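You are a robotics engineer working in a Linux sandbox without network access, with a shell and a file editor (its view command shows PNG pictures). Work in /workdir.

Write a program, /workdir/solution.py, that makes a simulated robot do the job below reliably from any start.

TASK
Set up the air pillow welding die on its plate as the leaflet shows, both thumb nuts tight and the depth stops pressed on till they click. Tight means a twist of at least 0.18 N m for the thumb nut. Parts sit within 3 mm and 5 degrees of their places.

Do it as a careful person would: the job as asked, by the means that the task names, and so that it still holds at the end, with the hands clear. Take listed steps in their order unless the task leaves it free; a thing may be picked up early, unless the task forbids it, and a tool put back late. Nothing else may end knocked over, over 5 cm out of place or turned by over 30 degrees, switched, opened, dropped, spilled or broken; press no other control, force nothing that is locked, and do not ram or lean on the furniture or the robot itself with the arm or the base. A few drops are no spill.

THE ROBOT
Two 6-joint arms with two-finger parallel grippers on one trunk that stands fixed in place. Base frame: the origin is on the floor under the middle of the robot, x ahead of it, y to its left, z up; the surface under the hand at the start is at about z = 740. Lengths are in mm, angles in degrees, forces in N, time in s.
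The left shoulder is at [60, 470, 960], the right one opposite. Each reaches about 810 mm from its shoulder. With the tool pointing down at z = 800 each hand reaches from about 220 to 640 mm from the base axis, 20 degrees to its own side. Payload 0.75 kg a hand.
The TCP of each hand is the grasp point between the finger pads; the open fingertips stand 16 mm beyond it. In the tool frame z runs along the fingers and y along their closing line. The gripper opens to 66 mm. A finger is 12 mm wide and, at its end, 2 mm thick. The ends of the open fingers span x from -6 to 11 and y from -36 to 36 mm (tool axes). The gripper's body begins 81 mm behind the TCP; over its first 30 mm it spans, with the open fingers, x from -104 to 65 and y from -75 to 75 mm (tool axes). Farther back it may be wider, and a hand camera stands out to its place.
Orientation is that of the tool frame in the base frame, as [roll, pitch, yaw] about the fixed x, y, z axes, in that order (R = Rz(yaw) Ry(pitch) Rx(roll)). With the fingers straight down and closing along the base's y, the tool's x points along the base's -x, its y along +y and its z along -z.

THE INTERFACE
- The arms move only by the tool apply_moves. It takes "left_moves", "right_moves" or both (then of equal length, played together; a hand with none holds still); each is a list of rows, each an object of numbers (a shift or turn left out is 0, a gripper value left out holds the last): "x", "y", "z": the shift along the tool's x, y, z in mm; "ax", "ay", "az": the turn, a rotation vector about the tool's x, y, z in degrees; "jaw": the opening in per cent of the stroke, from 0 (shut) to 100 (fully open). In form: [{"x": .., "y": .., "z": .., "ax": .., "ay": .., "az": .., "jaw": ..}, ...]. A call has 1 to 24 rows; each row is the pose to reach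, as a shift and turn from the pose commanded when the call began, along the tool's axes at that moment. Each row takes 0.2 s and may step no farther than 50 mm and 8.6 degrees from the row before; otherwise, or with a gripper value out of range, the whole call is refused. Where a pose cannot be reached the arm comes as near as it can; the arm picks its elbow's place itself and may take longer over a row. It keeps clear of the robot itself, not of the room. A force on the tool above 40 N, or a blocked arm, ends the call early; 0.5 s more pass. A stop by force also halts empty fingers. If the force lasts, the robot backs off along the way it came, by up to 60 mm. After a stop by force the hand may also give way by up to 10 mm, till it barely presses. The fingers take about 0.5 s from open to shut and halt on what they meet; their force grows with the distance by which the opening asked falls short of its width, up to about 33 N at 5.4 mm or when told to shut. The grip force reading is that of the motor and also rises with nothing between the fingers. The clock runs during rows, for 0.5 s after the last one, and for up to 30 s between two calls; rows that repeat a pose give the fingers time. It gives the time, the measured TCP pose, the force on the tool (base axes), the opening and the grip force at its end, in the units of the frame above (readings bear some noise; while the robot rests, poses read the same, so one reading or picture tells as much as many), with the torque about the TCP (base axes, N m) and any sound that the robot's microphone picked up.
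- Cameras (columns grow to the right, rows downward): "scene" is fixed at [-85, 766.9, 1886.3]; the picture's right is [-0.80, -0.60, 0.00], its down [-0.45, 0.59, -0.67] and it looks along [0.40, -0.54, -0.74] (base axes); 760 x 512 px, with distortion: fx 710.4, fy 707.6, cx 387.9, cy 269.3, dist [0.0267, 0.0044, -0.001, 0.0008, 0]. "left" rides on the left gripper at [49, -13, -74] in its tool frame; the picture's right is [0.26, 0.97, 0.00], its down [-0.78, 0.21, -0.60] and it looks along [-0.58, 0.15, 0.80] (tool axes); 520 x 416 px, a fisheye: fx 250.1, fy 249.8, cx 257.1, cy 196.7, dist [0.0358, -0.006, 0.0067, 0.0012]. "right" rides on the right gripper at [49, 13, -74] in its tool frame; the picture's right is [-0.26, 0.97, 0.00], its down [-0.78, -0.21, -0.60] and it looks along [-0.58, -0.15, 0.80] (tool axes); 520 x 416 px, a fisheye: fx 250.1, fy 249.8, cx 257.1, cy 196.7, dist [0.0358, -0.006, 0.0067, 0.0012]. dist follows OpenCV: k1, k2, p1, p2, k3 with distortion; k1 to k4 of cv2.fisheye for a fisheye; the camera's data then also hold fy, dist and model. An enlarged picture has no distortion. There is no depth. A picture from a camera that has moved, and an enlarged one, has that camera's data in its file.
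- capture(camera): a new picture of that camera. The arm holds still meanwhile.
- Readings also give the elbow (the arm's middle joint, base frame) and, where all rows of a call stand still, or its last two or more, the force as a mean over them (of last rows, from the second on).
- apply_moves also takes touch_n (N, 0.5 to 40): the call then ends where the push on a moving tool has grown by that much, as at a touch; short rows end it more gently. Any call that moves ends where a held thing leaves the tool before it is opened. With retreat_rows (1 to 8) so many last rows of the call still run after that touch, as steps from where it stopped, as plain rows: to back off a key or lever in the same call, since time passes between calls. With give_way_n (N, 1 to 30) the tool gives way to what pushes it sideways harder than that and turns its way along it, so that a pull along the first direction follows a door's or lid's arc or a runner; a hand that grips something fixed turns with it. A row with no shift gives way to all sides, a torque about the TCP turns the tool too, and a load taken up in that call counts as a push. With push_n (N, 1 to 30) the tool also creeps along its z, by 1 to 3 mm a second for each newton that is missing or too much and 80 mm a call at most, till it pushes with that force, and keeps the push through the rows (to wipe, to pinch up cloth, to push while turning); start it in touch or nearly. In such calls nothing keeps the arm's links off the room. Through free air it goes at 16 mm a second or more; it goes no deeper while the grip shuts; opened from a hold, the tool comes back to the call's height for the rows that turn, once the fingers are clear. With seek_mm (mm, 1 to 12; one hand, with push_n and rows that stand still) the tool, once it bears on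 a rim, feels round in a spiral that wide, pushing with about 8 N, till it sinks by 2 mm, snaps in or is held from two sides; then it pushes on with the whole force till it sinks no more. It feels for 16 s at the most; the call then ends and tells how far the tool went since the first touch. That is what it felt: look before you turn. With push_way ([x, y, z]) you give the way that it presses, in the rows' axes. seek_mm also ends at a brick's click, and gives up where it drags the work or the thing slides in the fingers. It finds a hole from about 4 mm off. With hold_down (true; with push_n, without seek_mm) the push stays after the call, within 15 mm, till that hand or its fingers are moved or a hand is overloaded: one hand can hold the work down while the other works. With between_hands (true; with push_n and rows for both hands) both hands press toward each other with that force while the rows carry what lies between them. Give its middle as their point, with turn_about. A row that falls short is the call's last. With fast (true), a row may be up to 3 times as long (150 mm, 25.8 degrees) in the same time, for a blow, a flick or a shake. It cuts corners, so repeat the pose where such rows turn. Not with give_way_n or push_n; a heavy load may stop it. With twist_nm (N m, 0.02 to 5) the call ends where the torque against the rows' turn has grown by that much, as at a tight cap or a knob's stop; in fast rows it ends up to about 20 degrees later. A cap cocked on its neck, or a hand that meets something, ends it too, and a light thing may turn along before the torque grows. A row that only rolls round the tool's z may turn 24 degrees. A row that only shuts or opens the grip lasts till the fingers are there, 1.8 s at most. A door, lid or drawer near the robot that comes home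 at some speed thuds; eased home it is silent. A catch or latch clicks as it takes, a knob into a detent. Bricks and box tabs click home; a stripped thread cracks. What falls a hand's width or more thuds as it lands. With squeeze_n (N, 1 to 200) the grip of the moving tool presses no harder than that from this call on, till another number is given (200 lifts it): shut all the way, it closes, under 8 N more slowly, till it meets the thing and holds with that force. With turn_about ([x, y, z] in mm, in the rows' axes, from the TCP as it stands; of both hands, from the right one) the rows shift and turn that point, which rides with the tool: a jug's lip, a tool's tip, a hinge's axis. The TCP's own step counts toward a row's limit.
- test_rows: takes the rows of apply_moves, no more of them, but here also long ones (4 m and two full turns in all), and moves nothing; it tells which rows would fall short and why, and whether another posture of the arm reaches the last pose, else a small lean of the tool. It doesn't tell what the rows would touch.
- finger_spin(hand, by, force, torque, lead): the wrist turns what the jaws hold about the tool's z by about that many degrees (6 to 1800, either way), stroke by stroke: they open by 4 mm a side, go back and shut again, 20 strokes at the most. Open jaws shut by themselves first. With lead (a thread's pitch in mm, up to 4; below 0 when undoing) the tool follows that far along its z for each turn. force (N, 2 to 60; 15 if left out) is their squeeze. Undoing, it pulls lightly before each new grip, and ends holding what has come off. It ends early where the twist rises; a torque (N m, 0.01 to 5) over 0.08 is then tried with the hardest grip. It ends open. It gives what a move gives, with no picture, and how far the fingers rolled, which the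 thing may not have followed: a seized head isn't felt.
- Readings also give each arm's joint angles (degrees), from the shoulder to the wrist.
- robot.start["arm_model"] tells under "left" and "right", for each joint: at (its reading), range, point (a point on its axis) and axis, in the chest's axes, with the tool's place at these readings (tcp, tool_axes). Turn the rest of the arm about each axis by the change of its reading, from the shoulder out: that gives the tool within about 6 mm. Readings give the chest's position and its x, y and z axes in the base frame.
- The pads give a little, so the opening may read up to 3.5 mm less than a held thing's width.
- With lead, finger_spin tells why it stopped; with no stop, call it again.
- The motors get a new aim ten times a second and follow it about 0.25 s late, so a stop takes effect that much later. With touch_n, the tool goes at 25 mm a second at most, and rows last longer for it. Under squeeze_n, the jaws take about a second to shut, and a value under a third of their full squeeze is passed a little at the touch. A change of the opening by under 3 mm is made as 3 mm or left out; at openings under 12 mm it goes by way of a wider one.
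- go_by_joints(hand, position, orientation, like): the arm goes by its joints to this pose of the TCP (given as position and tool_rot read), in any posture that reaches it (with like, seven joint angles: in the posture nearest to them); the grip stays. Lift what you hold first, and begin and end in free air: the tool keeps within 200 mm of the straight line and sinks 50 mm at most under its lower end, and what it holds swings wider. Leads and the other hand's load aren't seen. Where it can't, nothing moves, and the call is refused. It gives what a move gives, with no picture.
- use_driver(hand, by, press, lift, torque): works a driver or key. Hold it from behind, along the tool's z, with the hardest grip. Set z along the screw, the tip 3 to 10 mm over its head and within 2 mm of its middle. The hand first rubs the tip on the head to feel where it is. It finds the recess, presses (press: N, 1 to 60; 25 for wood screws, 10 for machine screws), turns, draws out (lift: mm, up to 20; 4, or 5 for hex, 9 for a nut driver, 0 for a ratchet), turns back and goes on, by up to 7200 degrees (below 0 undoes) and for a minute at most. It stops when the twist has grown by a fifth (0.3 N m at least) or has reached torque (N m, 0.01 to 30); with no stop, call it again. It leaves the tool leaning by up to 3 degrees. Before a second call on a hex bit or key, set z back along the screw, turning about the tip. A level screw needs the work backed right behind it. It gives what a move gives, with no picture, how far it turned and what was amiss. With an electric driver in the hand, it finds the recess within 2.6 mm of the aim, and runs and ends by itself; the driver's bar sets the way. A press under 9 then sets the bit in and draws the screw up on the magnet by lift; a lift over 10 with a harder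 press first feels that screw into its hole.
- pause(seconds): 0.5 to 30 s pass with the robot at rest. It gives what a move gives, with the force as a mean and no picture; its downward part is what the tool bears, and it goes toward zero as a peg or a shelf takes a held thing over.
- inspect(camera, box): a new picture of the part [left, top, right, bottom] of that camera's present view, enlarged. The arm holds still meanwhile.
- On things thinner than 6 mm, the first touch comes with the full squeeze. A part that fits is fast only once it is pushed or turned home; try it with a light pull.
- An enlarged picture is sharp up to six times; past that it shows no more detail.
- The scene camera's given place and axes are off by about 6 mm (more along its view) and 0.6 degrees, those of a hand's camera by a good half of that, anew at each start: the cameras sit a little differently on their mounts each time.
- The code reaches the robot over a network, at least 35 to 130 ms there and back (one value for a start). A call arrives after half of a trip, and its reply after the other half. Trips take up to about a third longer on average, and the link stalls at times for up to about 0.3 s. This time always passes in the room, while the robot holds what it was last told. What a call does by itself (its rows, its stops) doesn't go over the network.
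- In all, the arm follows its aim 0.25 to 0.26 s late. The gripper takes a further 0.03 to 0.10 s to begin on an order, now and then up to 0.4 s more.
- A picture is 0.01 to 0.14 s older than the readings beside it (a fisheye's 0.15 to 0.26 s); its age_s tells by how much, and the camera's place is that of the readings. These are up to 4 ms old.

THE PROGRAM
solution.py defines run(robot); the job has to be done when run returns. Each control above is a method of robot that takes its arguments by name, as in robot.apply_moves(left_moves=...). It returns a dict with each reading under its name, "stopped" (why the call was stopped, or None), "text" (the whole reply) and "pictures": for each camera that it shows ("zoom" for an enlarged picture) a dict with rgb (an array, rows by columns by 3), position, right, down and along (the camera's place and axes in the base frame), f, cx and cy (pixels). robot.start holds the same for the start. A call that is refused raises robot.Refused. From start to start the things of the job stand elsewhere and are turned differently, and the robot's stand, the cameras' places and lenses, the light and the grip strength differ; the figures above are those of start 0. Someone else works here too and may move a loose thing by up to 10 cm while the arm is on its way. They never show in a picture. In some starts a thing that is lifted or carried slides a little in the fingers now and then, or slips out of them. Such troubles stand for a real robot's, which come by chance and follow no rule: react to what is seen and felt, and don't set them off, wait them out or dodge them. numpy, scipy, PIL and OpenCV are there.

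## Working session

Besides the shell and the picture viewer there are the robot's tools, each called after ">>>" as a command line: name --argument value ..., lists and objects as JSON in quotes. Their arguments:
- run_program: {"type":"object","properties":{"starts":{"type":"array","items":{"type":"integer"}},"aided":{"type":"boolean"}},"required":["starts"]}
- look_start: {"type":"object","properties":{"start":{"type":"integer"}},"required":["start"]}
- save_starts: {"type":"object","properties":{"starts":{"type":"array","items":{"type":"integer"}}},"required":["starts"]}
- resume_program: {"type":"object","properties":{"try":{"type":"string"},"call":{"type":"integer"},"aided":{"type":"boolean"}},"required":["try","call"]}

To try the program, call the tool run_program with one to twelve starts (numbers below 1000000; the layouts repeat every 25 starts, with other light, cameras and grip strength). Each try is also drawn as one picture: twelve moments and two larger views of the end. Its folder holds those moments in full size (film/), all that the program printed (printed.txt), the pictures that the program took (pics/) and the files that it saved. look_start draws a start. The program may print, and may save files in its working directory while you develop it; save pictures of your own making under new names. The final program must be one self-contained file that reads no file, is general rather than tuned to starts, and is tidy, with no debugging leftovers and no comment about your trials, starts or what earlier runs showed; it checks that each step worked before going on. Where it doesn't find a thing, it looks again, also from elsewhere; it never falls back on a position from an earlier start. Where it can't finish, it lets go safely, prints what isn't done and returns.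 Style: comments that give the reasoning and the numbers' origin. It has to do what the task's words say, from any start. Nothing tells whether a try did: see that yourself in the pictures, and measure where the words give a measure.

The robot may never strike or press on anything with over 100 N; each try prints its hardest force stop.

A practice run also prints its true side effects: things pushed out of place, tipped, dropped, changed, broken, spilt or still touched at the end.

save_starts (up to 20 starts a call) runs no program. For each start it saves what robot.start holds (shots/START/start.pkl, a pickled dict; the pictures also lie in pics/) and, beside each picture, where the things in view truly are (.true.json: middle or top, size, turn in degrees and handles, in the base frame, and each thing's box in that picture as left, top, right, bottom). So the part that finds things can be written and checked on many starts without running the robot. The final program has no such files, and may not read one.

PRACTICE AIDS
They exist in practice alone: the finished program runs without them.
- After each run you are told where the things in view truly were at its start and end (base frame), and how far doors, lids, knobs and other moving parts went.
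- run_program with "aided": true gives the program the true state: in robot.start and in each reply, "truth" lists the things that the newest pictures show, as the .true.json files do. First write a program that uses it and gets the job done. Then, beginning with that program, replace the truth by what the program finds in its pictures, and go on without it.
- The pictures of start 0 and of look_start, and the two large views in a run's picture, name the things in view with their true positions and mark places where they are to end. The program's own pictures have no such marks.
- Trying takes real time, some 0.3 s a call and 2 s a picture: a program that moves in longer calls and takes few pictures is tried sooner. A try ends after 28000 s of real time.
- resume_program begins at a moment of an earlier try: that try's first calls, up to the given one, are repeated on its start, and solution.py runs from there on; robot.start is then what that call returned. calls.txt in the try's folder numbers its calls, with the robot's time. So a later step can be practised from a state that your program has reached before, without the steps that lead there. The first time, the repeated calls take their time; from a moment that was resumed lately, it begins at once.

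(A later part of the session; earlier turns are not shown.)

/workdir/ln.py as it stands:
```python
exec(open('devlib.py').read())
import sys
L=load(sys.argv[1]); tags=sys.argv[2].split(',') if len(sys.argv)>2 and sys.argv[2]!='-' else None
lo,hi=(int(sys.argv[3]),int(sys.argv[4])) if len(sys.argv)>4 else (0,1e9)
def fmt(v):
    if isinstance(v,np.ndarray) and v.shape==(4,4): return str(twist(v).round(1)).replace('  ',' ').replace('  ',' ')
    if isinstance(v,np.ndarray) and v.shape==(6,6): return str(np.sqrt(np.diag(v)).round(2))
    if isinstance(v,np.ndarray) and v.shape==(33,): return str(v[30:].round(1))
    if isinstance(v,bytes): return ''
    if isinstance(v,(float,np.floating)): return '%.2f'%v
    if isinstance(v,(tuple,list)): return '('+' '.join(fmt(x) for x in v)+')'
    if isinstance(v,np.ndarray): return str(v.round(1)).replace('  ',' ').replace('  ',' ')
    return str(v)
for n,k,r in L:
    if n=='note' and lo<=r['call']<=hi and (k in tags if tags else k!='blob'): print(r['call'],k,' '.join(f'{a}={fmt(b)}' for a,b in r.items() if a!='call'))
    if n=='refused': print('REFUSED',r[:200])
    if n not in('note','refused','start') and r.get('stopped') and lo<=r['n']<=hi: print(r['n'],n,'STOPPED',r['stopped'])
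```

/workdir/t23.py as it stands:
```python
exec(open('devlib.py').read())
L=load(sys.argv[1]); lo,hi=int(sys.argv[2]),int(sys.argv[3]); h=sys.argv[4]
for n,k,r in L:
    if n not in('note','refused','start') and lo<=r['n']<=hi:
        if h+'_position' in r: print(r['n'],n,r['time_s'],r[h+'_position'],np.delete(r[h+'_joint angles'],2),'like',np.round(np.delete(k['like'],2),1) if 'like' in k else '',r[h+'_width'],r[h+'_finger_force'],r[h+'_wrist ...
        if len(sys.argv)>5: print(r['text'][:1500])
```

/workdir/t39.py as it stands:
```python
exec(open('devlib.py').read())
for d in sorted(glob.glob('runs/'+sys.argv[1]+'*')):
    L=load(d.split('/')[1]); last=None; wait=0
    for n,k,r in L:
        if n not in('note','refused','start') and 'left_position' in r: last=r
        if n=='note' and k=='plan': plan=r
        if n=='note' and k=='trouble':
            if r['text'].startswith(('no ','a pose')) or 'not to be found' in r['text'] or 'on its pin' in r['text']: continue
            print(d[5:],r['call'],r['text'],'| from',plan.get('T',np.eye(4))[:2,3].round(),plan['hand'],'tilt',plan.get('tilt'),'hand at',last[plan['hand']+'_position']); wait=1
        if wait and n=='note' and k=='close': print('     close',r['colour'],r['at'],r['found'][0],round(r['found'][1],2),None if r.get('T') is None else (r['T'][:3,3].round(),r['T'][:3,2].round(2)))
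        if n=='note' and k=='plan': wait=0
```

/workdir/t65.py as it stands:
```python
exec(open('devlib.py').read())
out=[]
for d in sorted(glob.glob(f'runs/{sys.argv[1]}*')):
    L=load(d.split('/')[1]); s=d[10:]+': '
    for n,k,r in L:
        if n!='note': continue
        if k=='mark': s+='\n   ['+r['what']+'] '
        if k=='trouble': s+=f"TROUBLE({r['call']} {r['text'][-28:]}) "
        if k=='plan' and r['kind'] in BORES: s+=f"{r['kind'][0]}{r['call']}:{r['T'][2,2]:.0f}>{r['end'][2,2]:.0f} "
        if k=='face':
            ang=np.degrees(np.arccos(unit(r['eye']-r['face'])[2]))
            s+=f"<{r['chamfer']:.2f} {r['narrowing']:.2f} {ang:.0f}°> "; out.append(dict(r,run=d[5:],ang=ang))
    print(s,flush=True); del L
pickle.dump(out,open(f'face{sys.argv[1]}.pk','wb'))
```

>>> run_program --starts '[158,159,160,161,162,163,164,165,166,167,168,169]'

```text
start 158: the program ran to its end; ended at 1405 s after 1163 calls; force stops 0; side effects: none; picture: runs/051_start158/film.png
truly, at the start (base frame, mm): die plate middle [555.0, 0.0, 759.0], turned -90.0 degrees; corner rule middle [422.0, 365.0, 757.0], turned -111.0 degrees; corner rule middle [510.0, 342.0, 757.0], turned 2.0 degrees; corner rule middle [416.0, -407.0, 757.0], turned -119.0 degrees; corner rule middle [593.0, -441.0, 757.0], turned 59.0 degrees; long rule middle [555.0, 225.0, 757.0], turned 6.0 degrees; short rule middle [402.0, -224.0, 757.0], turned -22.0 degrees; clamp bar middle [491.0, -297.0, 745.0], turned -89.0 degrees; long rule middle [488.0, 284.0, 757.0], turned -1.0 degrees; short rule middle [665.0, -216.0, 757.0], turned 26.0 degrees; clamp bar middle [531.0, -364.0, 745.0], turned -92.0 degrees; valve ring middle [580.0, 389.0, 753.0], turned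 -82.0 degrees; quilting button middle [546.0, 433.0, 753.0], turned -71.0 degrees; quilting button middle [726.0, 225.0, 753.0], turned -109.0 degrees; quilting button middle [629.0, -315.0, 753.0], turned -85.0 degrees; thumb nut middle [729.0, 300.0, 747.0], turned -108.0 degrees
truly, at the end (base frame, mm): die plate middle [358.0, 0.0, 759.0], turned -90.0 degrees; corner rule middle [291.0, 121.0, 767.0], turned 90.0 degrees; corner rule middle [423.0, 122.0, 767.0], turned 0.0 degrees; corner rule middle [425.0, -120.0, 767.0], turned -90.0 degrees; corner rule middle [292.0, -122.0, 767.0], turned -180.0 degrees; long rule middle [282.0, 1.0, 767.0], turned -90.0 degrees; short rule middle [356.0, 131.0, 767.0], turned -179.0 degrees; clamp bar middle [357.0, 55.0, 763.0], turned -90.0 degrees; long rule middle [432.0, 2.0, 767.0], turned 90.0 degrees; short rule middle [360.0, -130.0, 767.0], turned 1.0 degrees; clamp bar middle [358.0, -54.0, 763.0], turned -90.0 degrees; valve ring middle [331.0, 100.0, 771.0], turned -102.0 degrees; quilting button middle [358.0, 1.0, 771.0], turned -176.0 degrees; quilting button middle [316.0, 0.0, 771.0], turned 102.0 degrees; quilting button middle [400.0, 1.0, 771.0], turned -76.0 degrees; thumb nut middle [357.0, 55.0, 775.0], turned -48.0 degrees
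The die is set up.

start 159: the program ran to its end; ended at 1466 s after 1269 calls; force stops 0; side effects: none; picture: runs/051_start159/film.png
truly, at the start (base frame, mm): die plate middle [555.0, 0.0, 759.0], turned -90.0 degrees; corner rule middle [420.0, 366.0, 757.0], turned -110.0 degrees; corner rule middle [564.0, 333.0, 757.0], turned 1.0 degrees; corner rule middle [388.0, -270.0, 757.0], turned -112.0 degrees; corner rule middle [530.0, -443.0, 757.0], turned 112.0 degrees; long rule middle [473.0, 223.0, 757.0], turned -13.0 degrees; short rule middle [443.0, -210.0, 757.0], turned -6.0 degrees; clamp bar middle [506.0, -296.0, 745.0], turned -89.0 degrees; long rule middle [552.0, 280.0, 757.0], turned 0.0 degrees; short rule middle [666.0, -244.0, 757.0], turned 7.0 degrees; clamp bar middle [499.0, -370.0, 745.0], turned -107.0 degrees; valve ring middle [554.0, 438.0, 753.0], turned -88.0 degrees; quilting button middle [469.0, 323.0, 753.0], turned -84.0 degrees; quilting button middle [698.0, 217.0, 753.0], turned -123.0 degrees; quilting button middle [546.0, -222.0, 753.0], turned -90.0 degrees; thumb nut middle [629.0, 331.0, 747.0], turned -120.0 degrees
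truly, at the end (base frame, mm): die plate middle [365.0, 3.0, 759.0], turned -89.0 degrees; corner rule middle [429.0, 125.0, 767.0], turned 1.0 degrees; corner rule middle [296.0, 123.0, 767.0], turned 91.0 degrees; corner rule middle [434.0, -117.0, 767.0], turned -89.0 degrees; corner rule middle [301.0, -120.0, 767.0], turned -179.0 degrees; long rule middle [440.0, 5.0, 767.0], turned 91.0 degrees; short rule middle [363.0, 133.0, 767.0], turned -179.0 degrees; clamp bar middle [363.0, 58.0, 763.0], turned -89.0 degrees; long rule middle [289.0, 3.0, 767.0], turned -89.0 degrees; short rule middle [368.0, -127.0, 767.0], turned 1.0 degrees; clamp bar middle [366.0, -53.0, 763.0], turned -89.0 degrees; valve ring middle [337.0, 101.0, 771.0], turned -32.0 degrees; quilting button middle [407.0, 3.0, 771.0], turned -14.0 degrees; quilting button middle [323.0, 2.0, 771.0], turned 90.0 degrees; quilting button middle [365.0, 3.0, 771.0], turned -3.0 degrees; thumb nut middle [364.0, 58.0, 775.0], turned 58.0 degrees
Trouble: a corner is not where it was.
Trouble: a stop does not go in.
The die is set up.

start 160: the program ran to its end; ended at 1711 s after 1509 calls; force stops 0; side effects: none; picture: runs/051_start160/film.png
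truly, at the start (base frame, mm): die plate middle [555.0, 0.0, 759.0], turned -90.0 degrees; corner rule middle [453.0, 346.0, 757.0], turned -106.0 degrees; corner rule middle [543.0, 356.0, 757.0], turned -15.0 degrees; corner rule middle [366.0, -298.0, 757.0], turned -72.0 degrees; corner rule middle [583.0, -409.0, 757.0], turned 82.0 degrees; long rule middle [468.0, 252.0, 757.0], turned 0.0 degrees; short rule middle [410.0, -200.0, 757.0], turned -1.0 degrees; clamp bar middle [542.0, -274.0, 745.0], turned -88.0 degrees; long rule middle [535.0, 291.0, 757.0], turned -4.0 degrees; short rule middle [568.0, -211.0, 757.0], turned -12.0 degrees; clamp bar middle [538.0, -314.0, 745.0], turned -90.0 degrees; valve ring middle [542.0, 429.0, 753.0], turned -62.0 degrees; quilting button middle [391.0, 303.0, 753.0], turned -76.0 degrees; quilting button middle [725.0, 216.0, 753.0], turned -89.0 degrees; quilting button middle [758.0, -252.0, 753.0], turned -96.0 degrees; thumb nut middle [704.0, 275.0, 747.0], turned -80.0 degrees
truly, at the end (base frame, mm): die plate middle [355.0, -2.0, 759.0], turned -89.0 degrees; corner rule middle [420.0, 120.0, 767.0], turned 1.0 degrees; corner rule middle [288.0, 118.0, 767.0], turned 91.0 degrees; corner rule middle [291.0, -125.0, 767.0], turned -179.0 degrees; corner rule middle [423.0, -123.0, 767.0], turned -89.0 degrees; long rule middle [280.0, -4.0, 767.0], turned -89.0 degrees; short rule middle [357.0, -132.0, 767.0], turned -179.0 degrees; clamp bar middle [356.0, -57.0, 763.0], turned -89.0 degrees; long rule middle [430.0, 0.0, 767.0], turned 91.0 degrees; short rule middle [353.0, 128.0, 767.0], turned 1.0 degrees; clamp bar middle [355.0, 52.0, 763.0], turned -89.0 degrees; valve ring middle [328.0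, 96.0, 771.0], turned -103.0 degrees; quilting button middle [355.0, -2.0, 771.0], turned 99.0 degrees; quilting button middle [313.0, -3.0, 771.0], turned -87.0 degrees; quilting button middle [398.0, -2.0, 771.0], turned 133.0 degrees; thumb nut middle [355.0, 53.0, 775.0], turned -25.0 degrees
Trouble: a corner has slipped out of the fingers.
Trouble: a button has slipped out of the fingers.
Trouble: a button has slipped out of the fingers.
The die is set up.

start 161: the program ran to its end; ended at 1324 s after 1113 calls; force stops 0; side effects: none; picture: runs/051_start161/film.png
truly, at the start (base frame, mm): die plate middle [555.0, 0.0, 759.0], turned -90.0 degrees; corner rule middle [485.0, 366.0, 757.0], turned -74.0 degrees; corner rule middle [557.0, 344.0, 757.0], turned -3.0 degrees; corner rule middle [398.0, -354.0, 757.0], turned -100.0 degrees; corner rule middle [498.0, -430.0, 757.0], turned 102.0 degrees; long rule middle [557.0, 218.0, 757.0], turned -1.0 degrees; short rule middle [504.0, -207.0, 757.0], turned 0.0 degrees; clamp bar middle [448.0, -262.0, 745.0], turned -81.0 degrees; long rule middle [503.0, 296.0, 757.0], turned 2.0 degrees; short rule middle [664.0, -235.0, 757.0], turned 15.0 degrees; clamp bar middle [512.0, -335.0, 745.0], turned -86.0 degrees; valve ring middle [566.0, 413.0, 753.0], turned -74.0 degrees; quilting button middle [382.0, 389.0, 753.0], turned -68.0 degrees; quilting button middle [748.0, 224.0, 753.0], turned -109.0 degrees; quilting button middle [634.0, -303.0, 753.0], turned -115.0 degrees; thumb nut middle [765.0, 301.0, 747.0], turned -92.0 degrees
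truly, at the end (base frame, mm): die plate middle [356.0, 2.0, 759.0], turned -90.0 degrees; corner rule middle [290.0, 123.0, 767.0], turned 90.0 degrees; corner rule middle [422.0, 123.0, 767.0], turned 0.0 degrees; corner rule middle [423.0, -120.0, 767.0], turned -90.0 degrees; corner rule middle [290.0, -120.0, 767.0], turned -180.0 degrees; long rule middle [281.0, 3.0, 767.0], turned -90.0 degrees; short rule middle [355.0, -129.0, 767.0], turned 0.0 degrees; clamp bar middle [356.0, -54.0, 763.0], turned -90.0 degrees; long rule middle [431.0, 2.0, 767.0], turned 90.0 degrees; short rule middle [357.0, 132.0, 767.0], turned 0.0 degrees; clamp bar middle [356.0, 56.0, 763.0], turned 90.0 degrees; valve ring middle [330.0, 101.0, 771.0], turned 126.0 degrees; quilting button middle [356.0, 1.0, 771.0], turned 120.0 degrees; quilting button middle [314.0, 2.0, 771.0], turned -85.0 degrees; quilting button middle [398.0, 1.0, 771.0], turned -83.0 degrees; thumb nut middle [356.0, 57.0, 775.0], turned 117.0 degrees
The die is set up.

start 162: the program ran to its end; ended at 1383 s after 1231 calls; force stops 0; side effects: none; picture: runs/051_start162/film.png
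truly, at the start (base frame, mm): die plate middle [555.0, 0.0, 759.0], turned -90.0 degrees; corner rule middle [584.0, 226.0, 757.0], turned -77.0 degrees; corner rule middle [537.0, 344.0, 757.0], turned -36.0 degrees; corner rule middle [390.0, -413.0, 757.0], turned -75.0 degrees; corner rule middle [584.0, -435.0, 757.0], turned 106.0 degrees; long rule middle [445.0, 249.0, 757.0], turned 1.0 degrees; short rule middle [471.0, -224.0, 757.0], turned 24.0 degrees; clamp bar middle [526.0, -295.0, 745.0], turned -91.0 degrees; long rule middle [561.0, 295.0, 757.0], turned 0.0 degrees; short rule middle [687.0, -215.0, 757.0], turned 10.0 degrees; clamp bar middle [536.0, -353.0, 745.0], turned -83.0 degrees; valve ring middle [578.0, 431.0, 753.0], turned -110.0 degrees; quilting button middle [398.0, 437.0, 753.0], turned -125.0 degrees; quilting button middle [656.0, 207.0, 753.0], turned -75.0 degrees; quilting button middle [646.0, -288.0, 753.0], turned -106.0 degrees; thumb nut middle [701.0, 327.0, 747.0], turned -115.0 degrees
truly, at the end (base frame, mm): die plate middle [352.0, 2.0, 759.0], turned -89.0 degrees; corner rule middle [284.0, 122.0, 767.0], turned 91.0 degrees; corner rule middle [417.0, 124.0, 767.0], turned 1.0 degrees; corner rule middle [287.0, -120.0, 767.0], turned -179.0 degrees; corner rule middle [419.0, -119.0, 767.0], turned -89.0 degrees; long rule middle [427.0, 3.0, 767.0], turned 91.0 degrees; short rule middle [352.0, -129.0, 767.0], turned 1.0 degrees; clamp bar middle [352.0, -53.0, 763.0], turned -89.0 degrees; long rule middle [277.0, 2.0, 767.0], turned -89.0 degrees; short rule middle [350.0, 132.0, 767.0], turned 1.0 degrees; clamp bar middle [351.0, 56.0, 763.0], turned 91.0 degrees; valve ring middle [325.0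, 101.0, 771.0], turned 165.0 degrees; quilting button middle [352.0, 2.0, 771.0], turned -82.0 degrees; quilting button middle [310.0, 2.0, 771.0], turned 146.0 degrees; quilting button middle [394.0, 2.0, 771.0], turned -58.0 degrees; thumb nut middle [351.0, 57.0, 775.0], turned 70.0 degrees
Trouble: the plate is not within reach yet.
The die is set up.

start 163: the program ran to its end; ended at 1791 s after 1507 calls; force stops 0; side effects: none; picture: runs/051_start163/film.png
truly, at the start (base frame, mm): die plate middle [555.0, 0.0, 759.0], turned -90.0 degrees; corner rule middle [396.0, 361.0, 757.0], turned -86.0 degrees; corner rule middle [553.0, 345.0, 757.0], turned 4.0 degrees; corner rule middle [400.0, -280.0, 757.0], turned -93.0 degrees; corner rule middle [504.0, -416.0, 757.0], turned 58.0 degrees; long rule middle [541.0, 204.0, 757.0], turned 1.0 degrees; short rule middle [380.0, -205.0, 757.0], turned -28.0 degrees; clamp bar middle [520.0, -281.0, 745.0], turned -89.0 degrees; long rule middle [519.0, 297.0, 757.0], turned -2.0 degrees; short rule middle [548.0, -224.0, 757.0], turned -11.0 degrees; clamp bar middle [488.0, -361.0, 745.0], turned -93.0 degrees; valve ring middle [630.0, 431.0, 753.0], turned -75.0 degrees; quilting button middle [413.0, 412.0, 753.0], turned -61.0 degrees; quilting button middle [676.0, 242.0, 753.0], turned -90.0 degrees; quilting button middle [735.0, -200.0, 753.0], turned -105.0 degrees; thumb nut middle [661.0, 301.0, 747.0], turned -51.0 degrees
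truly, at the end (base frame, mm): die plate middle [362.0, 1.0, 759.0], turned -89.0 degrees; corner rule middle [294.0, 121.0, 767.0], turned 91.0 degrees; corner rule middle [427.0, 124.0, 767.0], turned 1.0 degrees; corner rule middle [298.0, -121.0, 767.0], turned -179.0 degrees; corner rule middle [431.0, -119.0, 767.0], turned -89.0 degrees; long rule middle [287.0, 1.0, 767.0], turned -89.0 degrees; short rule middle [359.0, 131.0, 767.0], turned -179.0 degrees; clamp bar middle [361.0, 57.0, 763.0], turned 91.0 degrees; long rule middle [437.0, 4.0, 767.0], turned 91.0 degrees; short rule middle [363.0, -129.0, 767.0], turned 1.0 degrees; clamp bar middle [363.0, -54.0, 763.0], turned -89.0 degrees; valve ring middle [334.0, 100.0, 771.0], turned 85.0 degrees; quilting button middle [362.0, 1.0, 771.0], turned 72.0 degrees; quilting button middle [404.0, 2.0, 771.0], turned -41.0 degrees; quilting button middle [320.0, 0.0, 771.0], turned 64.0 degrees; thumb nut middle [364.0, -54.0, 775.0], turned -17.0 degrees
Trouble: the fingers have missed a corner.
Trouble: a corner has slipped out of the fingers.
Trouble: a nut does not sit in its place.
The die is set up.

start 164: the program ran to its end; ended at 1301 s after 1103 calls; force stops 0; side effects: none; picture: runs/051_start164/film.png
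truly, at the start (base frame, mm): die plate middle [555.0, 0.0, 759.0], turned -90.0 degrees; corner rule middle [409.0, 374.0, 757.0], turned -63.0 degrees; corner rule middle [496.0, 347.0, 757.0], turned 17.0 degrees; corner rule middle [395.0, -375.0, 757.0], turned -118.0 degrees; corner rule middle [475.0, -399.0, 757.0], turned 122.0 degrees; long rule middle [535.0, 220.0, 757.0], turned 6.0 degrees; short rule middle [514.0, -238.0, 757.0], turned -9.0 degrees; clamp bar middle [534.0, -293.0, 745.0], turned -89.0 degrees; long rule middle [499.0, 302.0, 757.0], turned 0.0 degrees; short rule middle [680.0, -216.0, 757.0], turned -14.0 degrees; clamp bar middle [561.0, -337.0, 745.0], turned -89.0 degrees; valve ring middle [625.0, 438.0, 753.0], turned -60.0 degrees; quilting button middle [545.0, 434.0, 753.0], turned -91.0 degrees; quilting button middle [710.0, 214.0, 753.0], turned -110.0 degrees; quilting button middle [755.0, -283.0, 753.0], turned -107.0 degrees; thumb nut middle [646.0, 325.0, 747.0], turned -72.0 degrees
truly, at the end (base frame, mm): die plate middle [355.0, 1.0, 759.0], turned -90.0 degrees; corner rule middle [288.0, 122.0, 767.0], turned 90.0 degrees; corner rule middle [420.0, 122.0, 767.0], turned 0.0 degrees; corner rule middle [422.0, -120.0, 767.0], turned -89.0 degrees; corner rule middle [289.0, -121.0, 767.0], turned -180.0 degrees; long rule middle [280.0, 1.0, 767.0], turned -90.0 degrees; short rule middle [353.0, 131.0, 767.0], turned 0.0 degrees; clamp bar middle [355.0, -55.0, 763.0], turned 90.0 degrees; long rule middle [429.0, 3.0, 767.0], turned 90.0 degrees; short rule middle [355.0, -130.0, 767.0], turned -179.0 degrees; clamp bar middle [355.0, 55.0, 763.0], turned -89.0 degrees; valve ring middle [328.0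, 100.0, 771.0], turned 71.0 degrees; quilting button middle [355.0, 1.0, 771.0], turned 169.0 degrees; quilting button middle [397.0, 1.0, 771.0], turned -88.0 degrees; quilting button middle [313.0, 0.0, 771.0], turned -106.0 degrees; thumb nut middle [354.0, 56.0, 775.0], turned 23.0 degrees
The die is set up.

start 165: the program ran to its end; ended at 1279 s after 1105 calls; force stops 0; side effects: none; picture: runs/051_start165/film.png
truly, at the start (base frame, mm): die plate middle [555.0, 0.0, 759.0], turned -90.0 degrees; corner rule middle [438.0, 357.0, 757.0], turned -119.0 degrees; corner rule middle [516.0, 362.0, 757.0], turned -24.0 degrees; corner rule middle [370.0, -275.0, 757.0], turned -101.0 degrees; corner rule middle [508.0, -410.0, 757.0], turned 128.0 degrees; long rule middle [503.0, 218.0, 757.0], turned 6.0 degrees; short rule middle [493.0, -236.0, 757.0], turned -9.0 degrees; clamp bar middle [506.0, -288.0, 745.0], turned -96.0 degrees; long rule middle [522.0, 280.0, 757.0], turned -5.0 degrees; short rule middle [620.0, -232.0, 757.0], turned 17.0 degrees; clamp bar middle [502.0, -344.0, 745.0], turned -84.0 degrees; valve ring middle [574.0, 450.0, 753.0], turned -83.0 degrees; quilting button middle [578.0, 373.0, 753.0], turned -92.0 degrees; quilting button middle [664.0, 296.0, 753.0], turned -127.0 degrees; quilting button middle [615.0, -316.0, 753.0], turned -105.0 degrees; thumb nut middle [682.0, 340.0, 747.0], turned -102.0 degrees
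truly, at the end (base frame, mm): die plate middle [362.0, 4.0, 759.0], turned -89.0 degrees; corner rule middle [294.0, 124.0, 767.0], turned 91.0 degrees; corner rule middle [427.0, 126.0, 767.0], turned 1.0 degrees; corner rule middle [430.0, -117.0, 767.0], turned -89.0 degrees; corner rule middle [297.0, -118.0, 767.0], turned -179.0 degrees; long rule middle [286.0, 4.0, 767.0], turned -89.0 degrees; short rule middle [359.0, 134.0, 767.0], turned 1.0 degrees; clamp bar middle [362.0, -51.0, 763.0], turned -89.0 degrees; long rule middle [437.0, 5.0, 767.0], turned 91.0 degrees; short rule middle [363.0, -126.0, 767.0], turned 1.0 degrees; clamp bar middle [361.0, 58.0, 763.0], turned 91.0 degrees; valve ring middle [334.0, 103.0, 771.0], turned -14.0 degrees; quilting button middle [362.0, 4.0, 771.0], turned 89.0 degrees; quilting button middle [320.0, 4.0, 771.0], turned 59.0 degrees; quilting button middle [404.0, 4.0, 771.0], turned -65.0 degrees; thumb nut middle [361.0, 59.0, 775.0], turned 40.0 degrees
The die is set up.

start 166: the program ran to its end; ended at 1394 s after 1148 calls; force stops 0; side effects: none; picture: runs/051_start166/film.png
truly, at the start (base frame, mm): die plate middle [555.0, 0.0, 759.0], turned -90.0 degrees; corner rule middle [454.0, 358.0, 757.0], turned -82.0 degrees; corner rule middle [515.0, 362.0, 757.0], turned -18.0 degrees; corner rule middle [393.0, -415.0, 757.0], turned -73.0 degrees; corner rule middle [508.0, -410.0, 757.0], turned 61.0 degrees; long rule middle [463.0, 227.0, 757.0], turned -13.0 degrees; short rule middle [370.0, -160.0, 757.0], turned -37.0 degrees; clamp bar middle [529.0, -296.0, 745.0], turned -92.0 degrees; long rule middle [545.0, 297.0, 757.0], turned 6.0 degrees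; short rule middle [528.0, -230.0, 757.0], turned -21.0 degrees; clamp bar middle [422.0, -352.0, 745.0], turned -94.0 degrees; valve ring middle [606.0, 422.0, 753.0], turned -111.0 degrees; quilting button middle [490.0, 443.0, 753.0], turned -57.0 degrees; quilting button middle [667.0, 248.0, 753.0], turned -73.0 degrees; quilting button middle [642.0, -223.0, 753.0], turned -59.0 degrees; thumb nut middle [707.0, 250.0, 747.0], turned -89.0 degrees
truly, at the end (base frame, mm): die plate middle [355.0, 0.0, 759.0], turned -90.0 degrees; corner rule middle [288.0, 121.0, 767.0], turned 90.0 degrees; corner rule middle [421.0, 122.0, 767.0], turned 0.0 degrees; corner rule middle [289.0, -122.0, 767.0], turned -180.0 degrees; corner rule middle [422.0, -121.0, 767.0], turned -90.0 degrees; long rule middle [430.0, 2.0, 767.0], turned 90.0 degrees; short rule middle [354.0, -130.0, 767.0], turned -180.0 degrees; clamp bar middle [354.0, 55.0, 763.0], turned 90.0 degrees; long rule middle [280.0, 0.0, 767.0], turned -90.0 degrees; short rule middle [353.0, 130.0, 767.0], turned 0.0 degrees; clamp bar middle [355.0, -55.0, 763.0], turned -90.0 degrees; valve ring middle [328.0, 99.0, 771.0], turned 124.0 degrees; quilting button middle [355.0, 0.0, 771.0], turned -76.0 degrees; quilting button middle [313.0, 0.0, 771.0], turned 137.0 degrees; quilting button middle [397.0, 0.0, 771.0], turned -96.0 degrees; thumb nut middle [355.0, 55.0, 775.0], turned 111.0 degrees
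The die is set up.

start 167: the program ran to its end; ended at 1413 s after 1218 calls; force stops 0; side effects: none; picture: runs/051_start167/film.png
truly, at the start (base frame, mm): die plate middle [555.0, 0.0, 759.0], turned -90.0 degrees; corner rule middle [362.0, 255.0, 757.0], turned -65.0 degrees; corner rule middle [480.0, 338.0, 757.0], turned -4.0 degrees; corner rule middle [429.0, -390.0, 757.0], turned -112.0 degrees; corner rule middle [496.0, -433.0, 757.0], turned 116.0 degrees; long rule middle [540.0, 239.0, 757.0], turned 4.0 degrees; short rule middle [484.0, -218.0, 757.0], turned 3.0 degrees; clamp bar middle [459.0, -277.0, 745.0], turned -87.0 degrees; long rule middle [540.0, 292.0, 757.0], turned -2.0 degrees; short rule middle [611.0, -234.0, 757.0], turned 14.0 degrees; clamp bar middle [493.0, -324.0, 745.0], turned -90.0 degrees; valve ring middle [422.0, 361.0, 753.0], turned -59.0 degrees; quilting button middle [509.0, 463.0, 753.0], turned -116.0 degrees; quilting button middle [673.0, 215.0, 753.0], turned -70.0 degrees; quilting button middle [686.0, -191.0, 753.0], turned -84.0 degrees; thumb nut middle [735.0, 302.0, 747.0], turned -105.0 degrees
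truly, at the end (base frame, mm): die plate middle [359.0, 3.0, 759.0], turned -89.0 degrees; corner rule middle [424.0, 125.0, 767.0], turned 1.0 degrees; corner rule middle [291.0, 123.0, 767.0], turned 91.0 degrees; corner rule middle [428.0, -117.0, 767.0], turned -89.0 degrees; corner rule middle [295.0, -120.0, 767.0], turned -179.0 degrees; long rule middle [284.0, 3.0, 767.0], turned -89.0 degrees; short rule middle [360.0, -127.0, 767.0], turned -179.0 degrees; clamp bar middle [360.0, -52.0, 763.0], turned -89.0 degrees; long rule middle [434.0, 6.0, 767.0], turned 91.0 degrees; short rule middle [357.0, 133.0, 767.0], turned 1.0 degrees; clamp bar middle [358.0, 58.0, 763.0], turned -89.0 degrees; valve ring middle [332.0, 101.0, 771.0], turned 31.0 degrees; quilting button middle [359.0, 3.0, 771.0], turned -135.0 degrees; quilting button middle [401.0, 4.0, 771.0], turned -31.0 degrees; quilting button middle [317.0, 2.0, 771.0], turned 61.0 degrees; thumb nut middle [358.0, 58.0, 775.0], turned 110.0 degrees
Trouble: a corner is not where it was.
Trouble: a short has slipped out of the fingers.
The die is set up.

start 168: the program ran to its end; ended at 1279 s after 1118 calls; force stops 0; side effects: none; picture: runs/051_start168/film.png
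truly, at the start (base frame, mm): die plate middle [555.0, 0.0, 759.0], turned -90.0 degrees; corner rule middle [383.0, 362.0, 757.0], turned -117.0 degrees; corner rule middle [545.0, 357.0, 757.0], turned 8.0 degrees; corner rule middle [408.0, -390.0, 757.0], turned -76.0 degrees; corner rule middle [553.0, -417.0, 757.0], turned 108.0 degrees; long rule middle [478.0, 217.0, 757.0], turned 10.0 degrees; short rule middle [455.0, -225.0, 757.0], turned 1.0 degrees; clamp bar middle [507.0, -270.0, 745.0], turned -83.0 degrees; long rule middle [533.0, 281.0, 757.0], turned 0.0 degrees; short rule middle [673.0, -227.0, 757.0], turned 9.0 degrees; clamp bar middle [519.0, -360.0, 745.0], turned -87.0 degrees; valve ring middle [646.0, 454.0, 753.0], turned -126.0 degrees; quilting button middle [447.0, 378.0, 753.0], turned -87.0 degrees; quilting button middle [687.0, 134.0, 753.0], turned -77.0 degrees; quilting button middle [552.0, -199.0, 753.0], turned -92.0 degrees; thumb nut middle [703.0, 261.0, 747.0], turned -76.0 degrees
truly, at the end (base frame, mm): die plate middle [350.0, -1.0, 759.0], turned -90.0 degrees; corner rule middle [417.0, 120.0, 767.0], turned 0.0 degrees; corner rule middle [284.0, 120.0, 767.0], turned 90.0 degrees; corner rule middle [416.0, -123.0, 767.0], turned -90.0 degrees; corner rule middle [283.0, -122.0, 767.0], turned 180.0 degrees; long rule middle [275.0, -1.0, 767.0], turned 90.0 degrees; short rule middle [350.0, 129.0, 767.0], turned 180.0 degrees; clamp bar middle [349.0, -56.0, 763.0], turned 90.0 degrees; long rule middle [425.0, -2.0, 767.0], turned -90.0 degrees; short rule middle [350.0, -132.0, 767.0], turned 0.0 degrees; clamp bar middle [350.0, 53.0, 763.0], turned -90.0 degrees; valve ring middle [324.0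, 98.0, 771.0], turned -42.0 degrees; quilting button middle [350.0, -2.0, 771.0], turned -127.0 degrees; quilting button middle [308.0, -1.0, 771.0], turned 142.0 degrees; quilting button middle [392.0, -2.0, 771.0], turned -153.0 degrees; thumb nut middle [350.0, 54.0, 775.0], turned -10.0 degrees
The die is set up.

start 169: the program ran to its end; ended at 1352 s after 1188 calls; force stops 0; side effects: none; picture: runs/051_start169/film.png
truly, at the start (base frame, mm): die plate middle [555.0, 0.0, 759.0], turned -90.0 degrees; corner rule middle [406.0, 359.0, 757.0], turned -101.0 degrees; corner rule middle [491.0, 364.0, 757.0], turned 13.0 degrees; corner rule middle [453.0, -435.0, 757.0], turned -88.0 degrees; corner rule middle [513.0, -401.0, 757.0], turned 114.0 degrees; long rule middle [437.0, 227.0, 757.0], turned -15.0 degrees; short rule middle [389.0, -215.0, 757.0], turned -6.0 degrees; clamp bar middle [510.0, -258.0, 745.0], turned -88.0 degrees; long rule middle [488.0, 294.0, 757.0], turned -5.0 degrees; short rule middle [666.0, -234.0, 757.0], turned -20.0 degrees; clamp bar middle [495.0, -312.0, 745.0], turned -96.0 degrees; valve ring middle [472.0, 456.0, 753.0], turned -95.0 degrees; quilting button middle [347.0, 404.0, 753.0], turned -99.0 degrees; quilting button middle [686.0, 160.0, 753.0], turned -88.0 degrees; quilting button middle [674.0, -336.0, 753.0], turned -72.0 degrees; thumb nut middle [599.0, 237.0, 747.0], turned -96.0 degrees
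truly, at the end (base frame, mm): die plate middle [364.0, 2.0, 759.0], turned -89.0 degrees; corner rule middle [428.0, 124.0, 767.0], turned 1.0 degrees; corner rule middle [295.0, 122.0, 767.0], turned 91.0 degrees; corner rule middle [432.0, -118.0, 767.0], turned -89.0 degrees; corner rule middle [299.0, -120.0, 767.0], turned -179.0 degrees; long rule middle [438.0, 5.0, 767.0], turned 91.0 degrees; short rule middle [361.0, 132.0, 767.0], turned -179.0 degrees; clamp bar middle [363.0, 57.0, 763.0], turned -89.0 degrees; long rule middle [288.0, 2.0, 767.0], turned -89.0 degrees; short rule middle [367.0, -128.0, 767.0], turned -179.0 degrees; clamp bar middle [364.0, -54.0, 763.0], turned -89.0 degrees; valve ring middle [336.0, 101.0, 771.0], turned -136.0 degrees; quilting button middle [364.0, 2.0, 771.0], turned -172.0 degrees; quilting button middle [322.0, 2.0, 771.0], turned 127.0 degrees; quilting button middle [405.0, 2.0, 771.0], turned -98.0 degrees; thumb nut middle [363.0, 57.0, 775.0], turned -11.0 degrees
Trouble: a long does not go in.
The die is set up.
```

```bash
cd /workdir; python t44.py 051; python t65.py 051 | sed 's/[rb][0-9]*:1>1 //g'; python t39.py 051; ls runs/051_start160/film | head -20; cat t44.py
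```

```text
051_start158 nuts [np.float64(0.39), np.float64(0.4)] click at [16, 24] heard [(1096, 'snap'), (1161, 'snap')] refused 0
051_start159 nuts [np.float64(0.44), np.float64(0.4)] click at [24, 20] heard [(1098, 'snap'), (1267, 'snap')] refused 0
051_start160 nuts [np.float64(0.41), np.float64(0.3)] click at [24, 12] heard [(1466, 'snap'), (1507, 'snap')] refused 0
051_start161 nuts [np.float64(0.41), np.float64(0.41)] click at [20, 20] heard [(1068, 'snap'), (1111, 'snap')] refused 0
051_start162 nuts [np.float64(0.36), np.float64(0.37)] click at [20, 20] heard [(1182, 'snap'), (1229, 'snap')] refused 0
051_start163 nuts [np.float64(0.44), np.float64(0.32)] click at [24, 24] heard [(1461, 'snap'), (1505, 'snap')] refused 0
051_start164 nuts [np.float64(0.32), np.float64(0.43)] click at [24, 20] heard [(1052, 'snap'), (1101, 'snap')] refused 0
051_start165 nuts [np.float64(0.44), np.float64(0.34)] click at [20, 24] heard [(1061, 'snap'), (1103, 'snap')] refused 0
051_start166 nuts [np.float64(0.37), np.float64(0.4)] click at [24, 12] heard [(1103, 'snap'), (1146, 'snap')] refused 0
051_start167 nuts [np.float64(0.32), np.float64(0.39)] click at [20, 24] heard [(1168, 'snap'), (1216, 'snap')] refused 0
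051_start168 nuts [np.float64(0.3), np.float64(0.29)] click at [16, 16] heard [(1068, 'snap'), (1116, 'snap')] refused 0
051_start169 nuts [np.float64(0.38), np.float64(0.31)] click at [16, 20] heard [(1137, 'snap'), (1186, 'snap')] refused 0
tart158: <-0.10 0.60 20°> <0.00 0.60 20°> <0.00 0.70 15°> <0.00 0.60 48°> 
tart159: TROUBLE(270 a corner is not where it was) <0.00 0.50 21°> <0.00 0.05 19°> <0.10 0.60 22°> <0.15 0.50 44°> TROUBLE(1158 a stop does not go in) 
tart160: TROUBLE(329 s slipped out of the fingers) <-0.10 0.50 15°> <0.05 0.60 21°> <0.00 -0.70 52°> TROUBLE(773 s slipped out of the fingers) <0.17 -0.15 55°> <0.10 0.60 20°> b901:-1>0 <0.05 -0.70 57°> <0.00 -0.70 53°> TROUBLE(928 s slipped out of the fingers) b992:0>0 b1015:0>1 <0.60 0.90 16°> b1041:-1>0 <0.65 1.20 57°> b1063:0>0 b1088:0>1 <0.05 0.60 15°> 
tart161: <-0.10 0.50 21°> <0.05 0.60 21°> <0.08 0.50 26°> <0.00 -0.70 56°> <0.10 0.60 23°> 
tart162: TROUBLE(260 late is not within reach yet) <0.15 0.40 15°> <0.15 0.60 22°> <0.00 0.60 31°> <0.15 0.50 38°> 
tart163: TROUBLE(344 fingers have missed a corner) TROUBLE(524 s slipped out of the fingers) <0.20 0.40 17°> <0.15 0.50 22°> <0.20 0.50 38°> <0.00 0.60 53°> <0.05 0.60 12°> TROUBLE(1095 ut does not sit in its place) 
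tart164: <-0.10 0.50 20°> <0.05 0.60 20°> <0.00 0.50 46°> <0.10 0.10 52°> <0.10 0.60 20°> 
tart165: <0.05 0.50 22°> <0.10 0.60 22°> <0.00 0.65 21°> <0.10 0.50 33°> 
tart166: <-0.15 0.60 21°> <0.05 0.70 20°> <0.05 0.60 33°> <0.05 0.70 37°> 
tart167: TROUBLE(276 a corner is not where it was) TROUBLE(628 s slipped out of the fingers) <-0.10 0.60 18°> <0.05 0.70 18°> <0.00 0.60 34°> <0.00 -0.30 43°> 
tart168: <-0.20 0.60 15°> <0.05 0.60 20°> <0.05 0.60 20°> <0.00 0.55 46°> 
tart169: TROUBLE(479 a long does not go in) <-0.15 0.50 13°> <0.05 0.70 19°> <0.05 0.60 32°> <0.00 -0.20 42°> 
051_start159 270 a corner is not where it was | from [420. 362.] left tilt 0 hand at [419.2, 363.2, 827.9]
     close brass [376.1 328.3 740. ] corner 0.91 (array([376., 329., 741.]), array([-0.,  0.,  1.]))
051_start159 1158 a stop does not go in | from [ 726. -343.] right tilt 32 hand at [318.1, -154.3, 799.1]
051_start160 329 a corner has slipped out of the fingers | from [547. 359.] left tilt 0 hand at [546.9, 356.5, 833.8]
     close brass [545.41 363.43 740.  ] corner 0.84 (array([544., 364., 740.]), array([0., 0., 1.]))
051_start160 773 a button has slipped out of the fingers | from [728. 219.] left tilt 44 hand at [723.4, 232.5, 821.7]
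     close brass [720. 188. 740.] button 0.99 (array([719., 190., 766.]), array([-0., -0., -1.]))
051_start160 928 a button has slipped out of the fingers | from [719. 190.] left tilt 44 hand at [715.7, 203.7, 821.1]
     close brass [662.8 218.4 740. ] button 0.97 (array([649., 213., 749.]), array([0.91, 0.42, 0.  ]))
051_start162 260 the plate is not within reach yet | from [ 680. -354.] right tilt 16 hand at [281.2, -64.5, 899.2]
051_start163 344 the fingers have missed a corner | from [395. 358.] left tilt 0 hand at [395.5, 355.2, 771.7]
     close brass [465. 337. 740.] corner 0.79 (array([464., 338., 741.]), array([ 0., -0.,  1.]))
051_start163 524 a corner has slipped out of the fingers | from [ 500. -440.] right tilt 0 hand at [511.8, -317.3, 834.0]
     close brass [ 501. -400.  740.] corner 0.75 (array([ 498., -391.,  747.]), array([-0.02, -0.31,  0.95]))
051_start163 1095 a nut does not sit in its place | from [663. 292.] left tilt 16 hand at [365.2, 52.0, 857.6]
     close red [383. -33. 758.] nut 0.94 (array([375., -35., 771.]), array([1.  , 0.05, 0.02]))
051_start167 276 a corner is not where it was | from [363. 252.] left tilt 0 hand at [364.4, 252.5, 829.2]
     close brass [378.24 330.22 740.  ] corner 0.88 (array([377., 329., 740.]), array([ 0., -0.,  1.]))
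051_start167 628 a short has slipped out of the fingers | from [ 480. -223.] right tilt 0 hand at [400.7, -139.1, 837.0]
     close brass [ 441.24 -195.9   740.  ] short 0.97 (array([ 439., -200.,  740.]), array([-0.,  0.,  1.]))
051_start169 479 a long does not go in | from [485. 294.] left tilt 0 hand at [287.7, -1.9, 831.3]
00_0s.png
01_45s.png
02_100s.png
03_156s.png
04_240s.png
05_368s.png
06_611s.png
07_752s.png
08_931s.png
09_1148s.png
10_1416s.png
11_1711s.png
exec(open('devlib.py').read())
for d in sorted(glob.glob('runs/'+sys.argv[1]+'*')):
    L=load(d.split('/')[1])
    t=[round(sorted(k['felt'])[-2],2) for k in notes(L,'tighten')]
    p=notes(L,'press'); cl=[k['force'] for k in p if k['heard']]
    heard=[(r['n'],r['heard']) for n,k,r in L if n not in('note','refused','start') and r.get('heard')]
    print(d[5:],'nuts',t,'click at',cl,'heard',heard, 'refused',sum(n=='refused' for n,k,r in L),flush=True)
    del L
```

View /workdir/runs/051_start163/film.png

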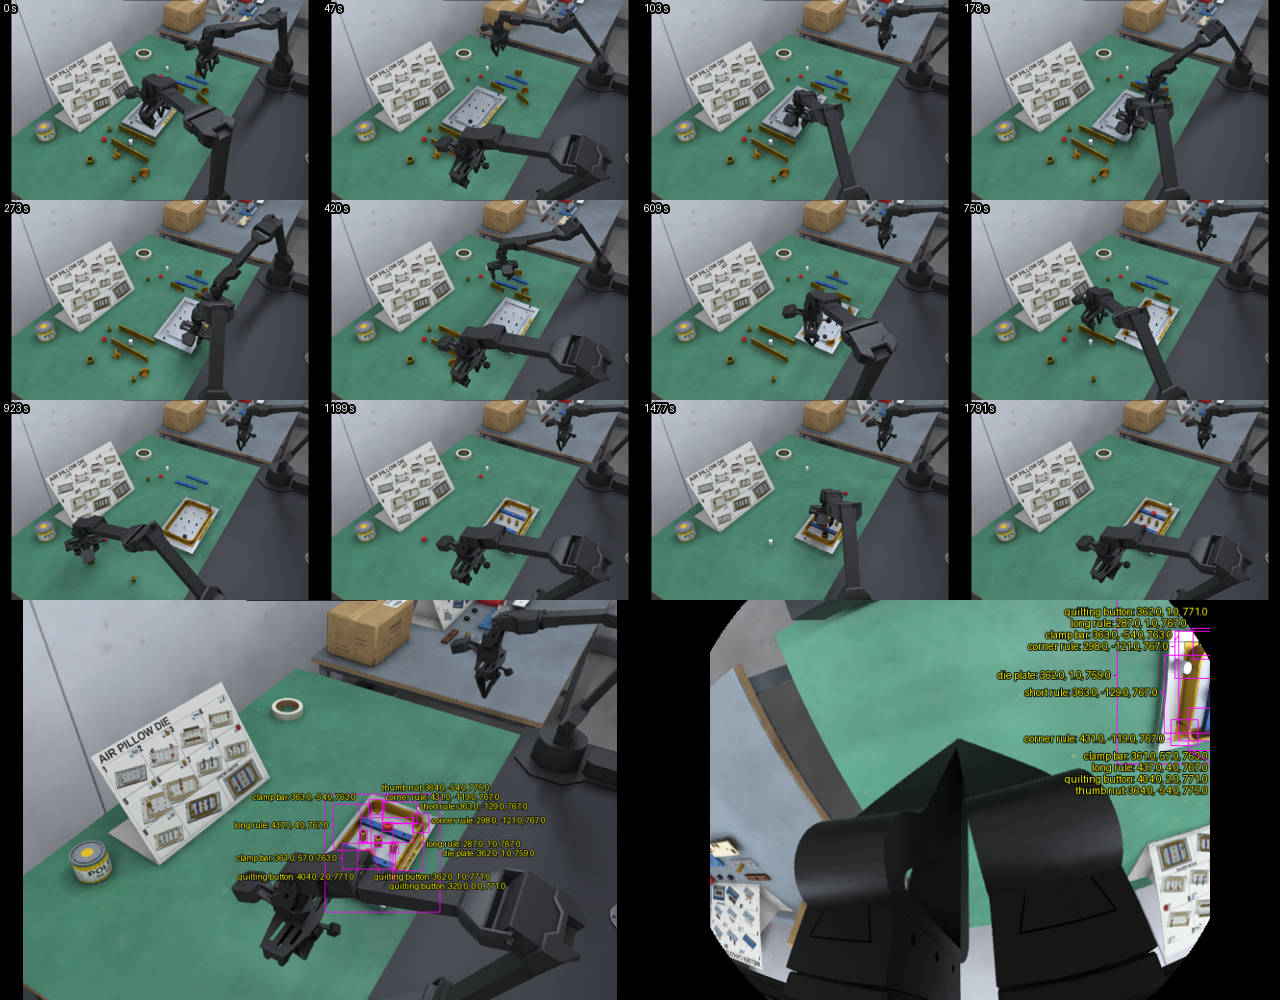

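```bash
cd /workdir; python ln.py 051_start163 plan,shut,load,lined,lower,seat,share,trouble 1040 1097 | cut -c1-260; python t23.py 051_start163 1070 1086 left | cut -c1-220; cat t25.py
```

```text
1040 lower kind=bar p=[-0.6 0.6 0.8 0.1 -0.1 0.1] high=0.78 force=(1.20 3.80 9.60)
1048 seat kind=bar error=[-0.3 -0.3 0.4 0.4 0.1 0. ] share=0.97 count=387
1048 share share=0.97
1048 plan kind=nut cost=1.58 hand=left tilt=16 skew=0 T=[663.3 292.5 740.3 0. -0. 179.5] end=[ 358.1 53. 768. -0. -0. -179.5]
1065 shut width=24.50 held=[ 1.9 -0.  4.8 -0.2 -163.8 -0.4] tip=[664. 294.1 745.3 29.4 161.4 -4.1]
1067 load kind=nut d=[ 1.1 1. 0.7 -0.3 0.1 0.2] share=0.66 count=172 cov=[0.46 0.18 0.43 0.66 0.68 2.78] width=24.50
1076 load kind=nut d=[-0.3 0. 0.2 0. 0.3 -0. ] share=0.67 count=175 cov=[0.39 0.18 0.38 0.76 0.92 1.47] width=24.50
1078 lined d=[-0.1 -0.5 0.4 0.1 0.2 -0.3]
1079 lower kind=nut p=[-0.1 0. 8.8 -0.3 -0. 0.2] high=1.76 force=(-8.40 10.40 6.40)
1087 seat kind=nut error=[0. 0. 0. 0. 0. 0.] share=0.00 count=0
1087 share share=0.00
1091 seat kind=nut error=[-0.2 0.4 0. -0.1 -0. -0. ] share=0.03 count=7
1091 share share=0.03
1095 seat kind=nut error=[ 0.4 -1. -0.4 0.2 0.1 0. ] share=0.05 count=10
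1095 share share=0.05
1095 trouble text=a nut does not sit in its place
1070 apply_moves 1223.4 [363.5, 57.8, 838.6] [  50.6   47.5   59.1    7.8   84.4 -134.3] like  24.5 32.9 [9.7, -11.7, -3.7] [-0.01, -0.13, 0.04]  
1071 pause 1224.5 [363.4, 57.9, 838.8] [  50.6   47.5   59.1    7.8   84.4 -134.3] like  24.5 32.9 [9.6, -10.3, -2.7] [-0.02, -0.12, 0.06]  
1073 go_by_joints 1226.4 [356.7, 64.9, 797.1] [  49.8   39.6   82.6   12.1   55.5 -143.7] like [  49.6   37.6   82.6   12.3   55.3 -143.9] 24.5 33.3 [7.4, -9.6, -5.0] [0.07, 0.01, 0.03]  
1074 pause 1227.6 [356.8, 65.0, 797.1] [  49.8   39.6   82.7   12.1   55.4 -143.8] like  24.5 32.4 [7.1, -9.5, -4.4] [0.11, 0.05, 0.0]  
1077 go_by_joints 1229.2 [356.8, 64.4, 796.4] [  49.8   39.7   82.7   12.3   55.3 -144. ] like [  49.5   39.4   81.6   12.6   55.3 -144.1] 24.5 32.8 [-4.6, 5.5, 2.3] [0.15, 0.03, 0.01]  
1078 pause 1230.3 [356.7, 64.8, 795.2] [  49.8   39.8   82.6   12.3   55.3 -144. ] like  24.5 33.6 [-6.1, 5.5, 2.5] [0.06, 0.03, 0.02]  
1079 apply_moves 1233.4 [364.0, 59.4, 790.8] [  50.3   51.5   61.1    8.3   78.8 -135.8] like  24.5 32.7 [-8.4, 10.4, 6.4] [-0.12, 0.06, -0.03]  
1080 go_by_joints 1234.2 [363.9, 59.0, 790.8] [  50.3   51.6   61.     8.2   78.8 -135.6] like [  50.3   50.1   60.6    8.4   78.9 -135.7] 24.5 32.7 [1.9, -2.7, 0.1] [0.11, -0.02, 0.01]  
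1081 apply_moves 1235.2 [363.2, 59.8, 791.2] [  50.3   51.6   61.     8.3   79.1 -135.6] like  31.3 0.1 [-2.9, 2.3, -1.3] [0.0, -0.12, 0.0]  
1082 go_by_joints 1236.1 [362.8, 60.2, 804.7] [  50.4   50.3   60.8    8.2   80.7 -135.4] like [  50.3   48.2   59.8    8.3   81.  -135. ] 31.3 0.0 [3.7, -3.2, -3.9] [-0.04, 0.03, -0.05]  
1083 pause 1237.2 [363.4, 59.9, 806.2] [  50.4   50.1   60.7    8.2   80.7 -135.3] like  31.3 0.0 [5.1, -5.6, -4.3] [0.06, 0.1, -0.09]  
1084 go_by_joints 1238.1 [363.9, 58.2, 847.1] [  50.4   47.3   58.     8.2   86.1 -134.3] like [  50.3   45.    57.4    8.1   86.1 -133.7] 31.3 0.1 [1.2, -1.0, -4.5] [-0.13, 0.03, -0.07]  
1085 apply_moves 1239.1 [364.7, 57.6, 848.8] [  50.4   47.1   58.     8.2   86.  -134.2] like  50.4 0.0 [5.7, -6.4, -3.4] [0.02, 0.14, -0.07]  
exec(open('devlib.py').read())
L=load(sys.argv[1]); want=None if len(sys.argv)<4 else list(map(int,sys.argv[3].split(',')))
ims=[]
for n,k,r in L:
    if n in('capture','inspect') and (r['n'] in want if want else sys.argv[2] in(n,'all')):
        im=np.ascontiguousarray(pic(r)['rgb'][:,:,::-1]); im=cv2.resize(im,None,fx=416/im.shape[0],fy=416/im.shape[0]); cv2.putText(im,str(r['n']),(5,20),0,.6,(0,255,255),2); ims.append(im)
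grid(ims[-12:],3)
```

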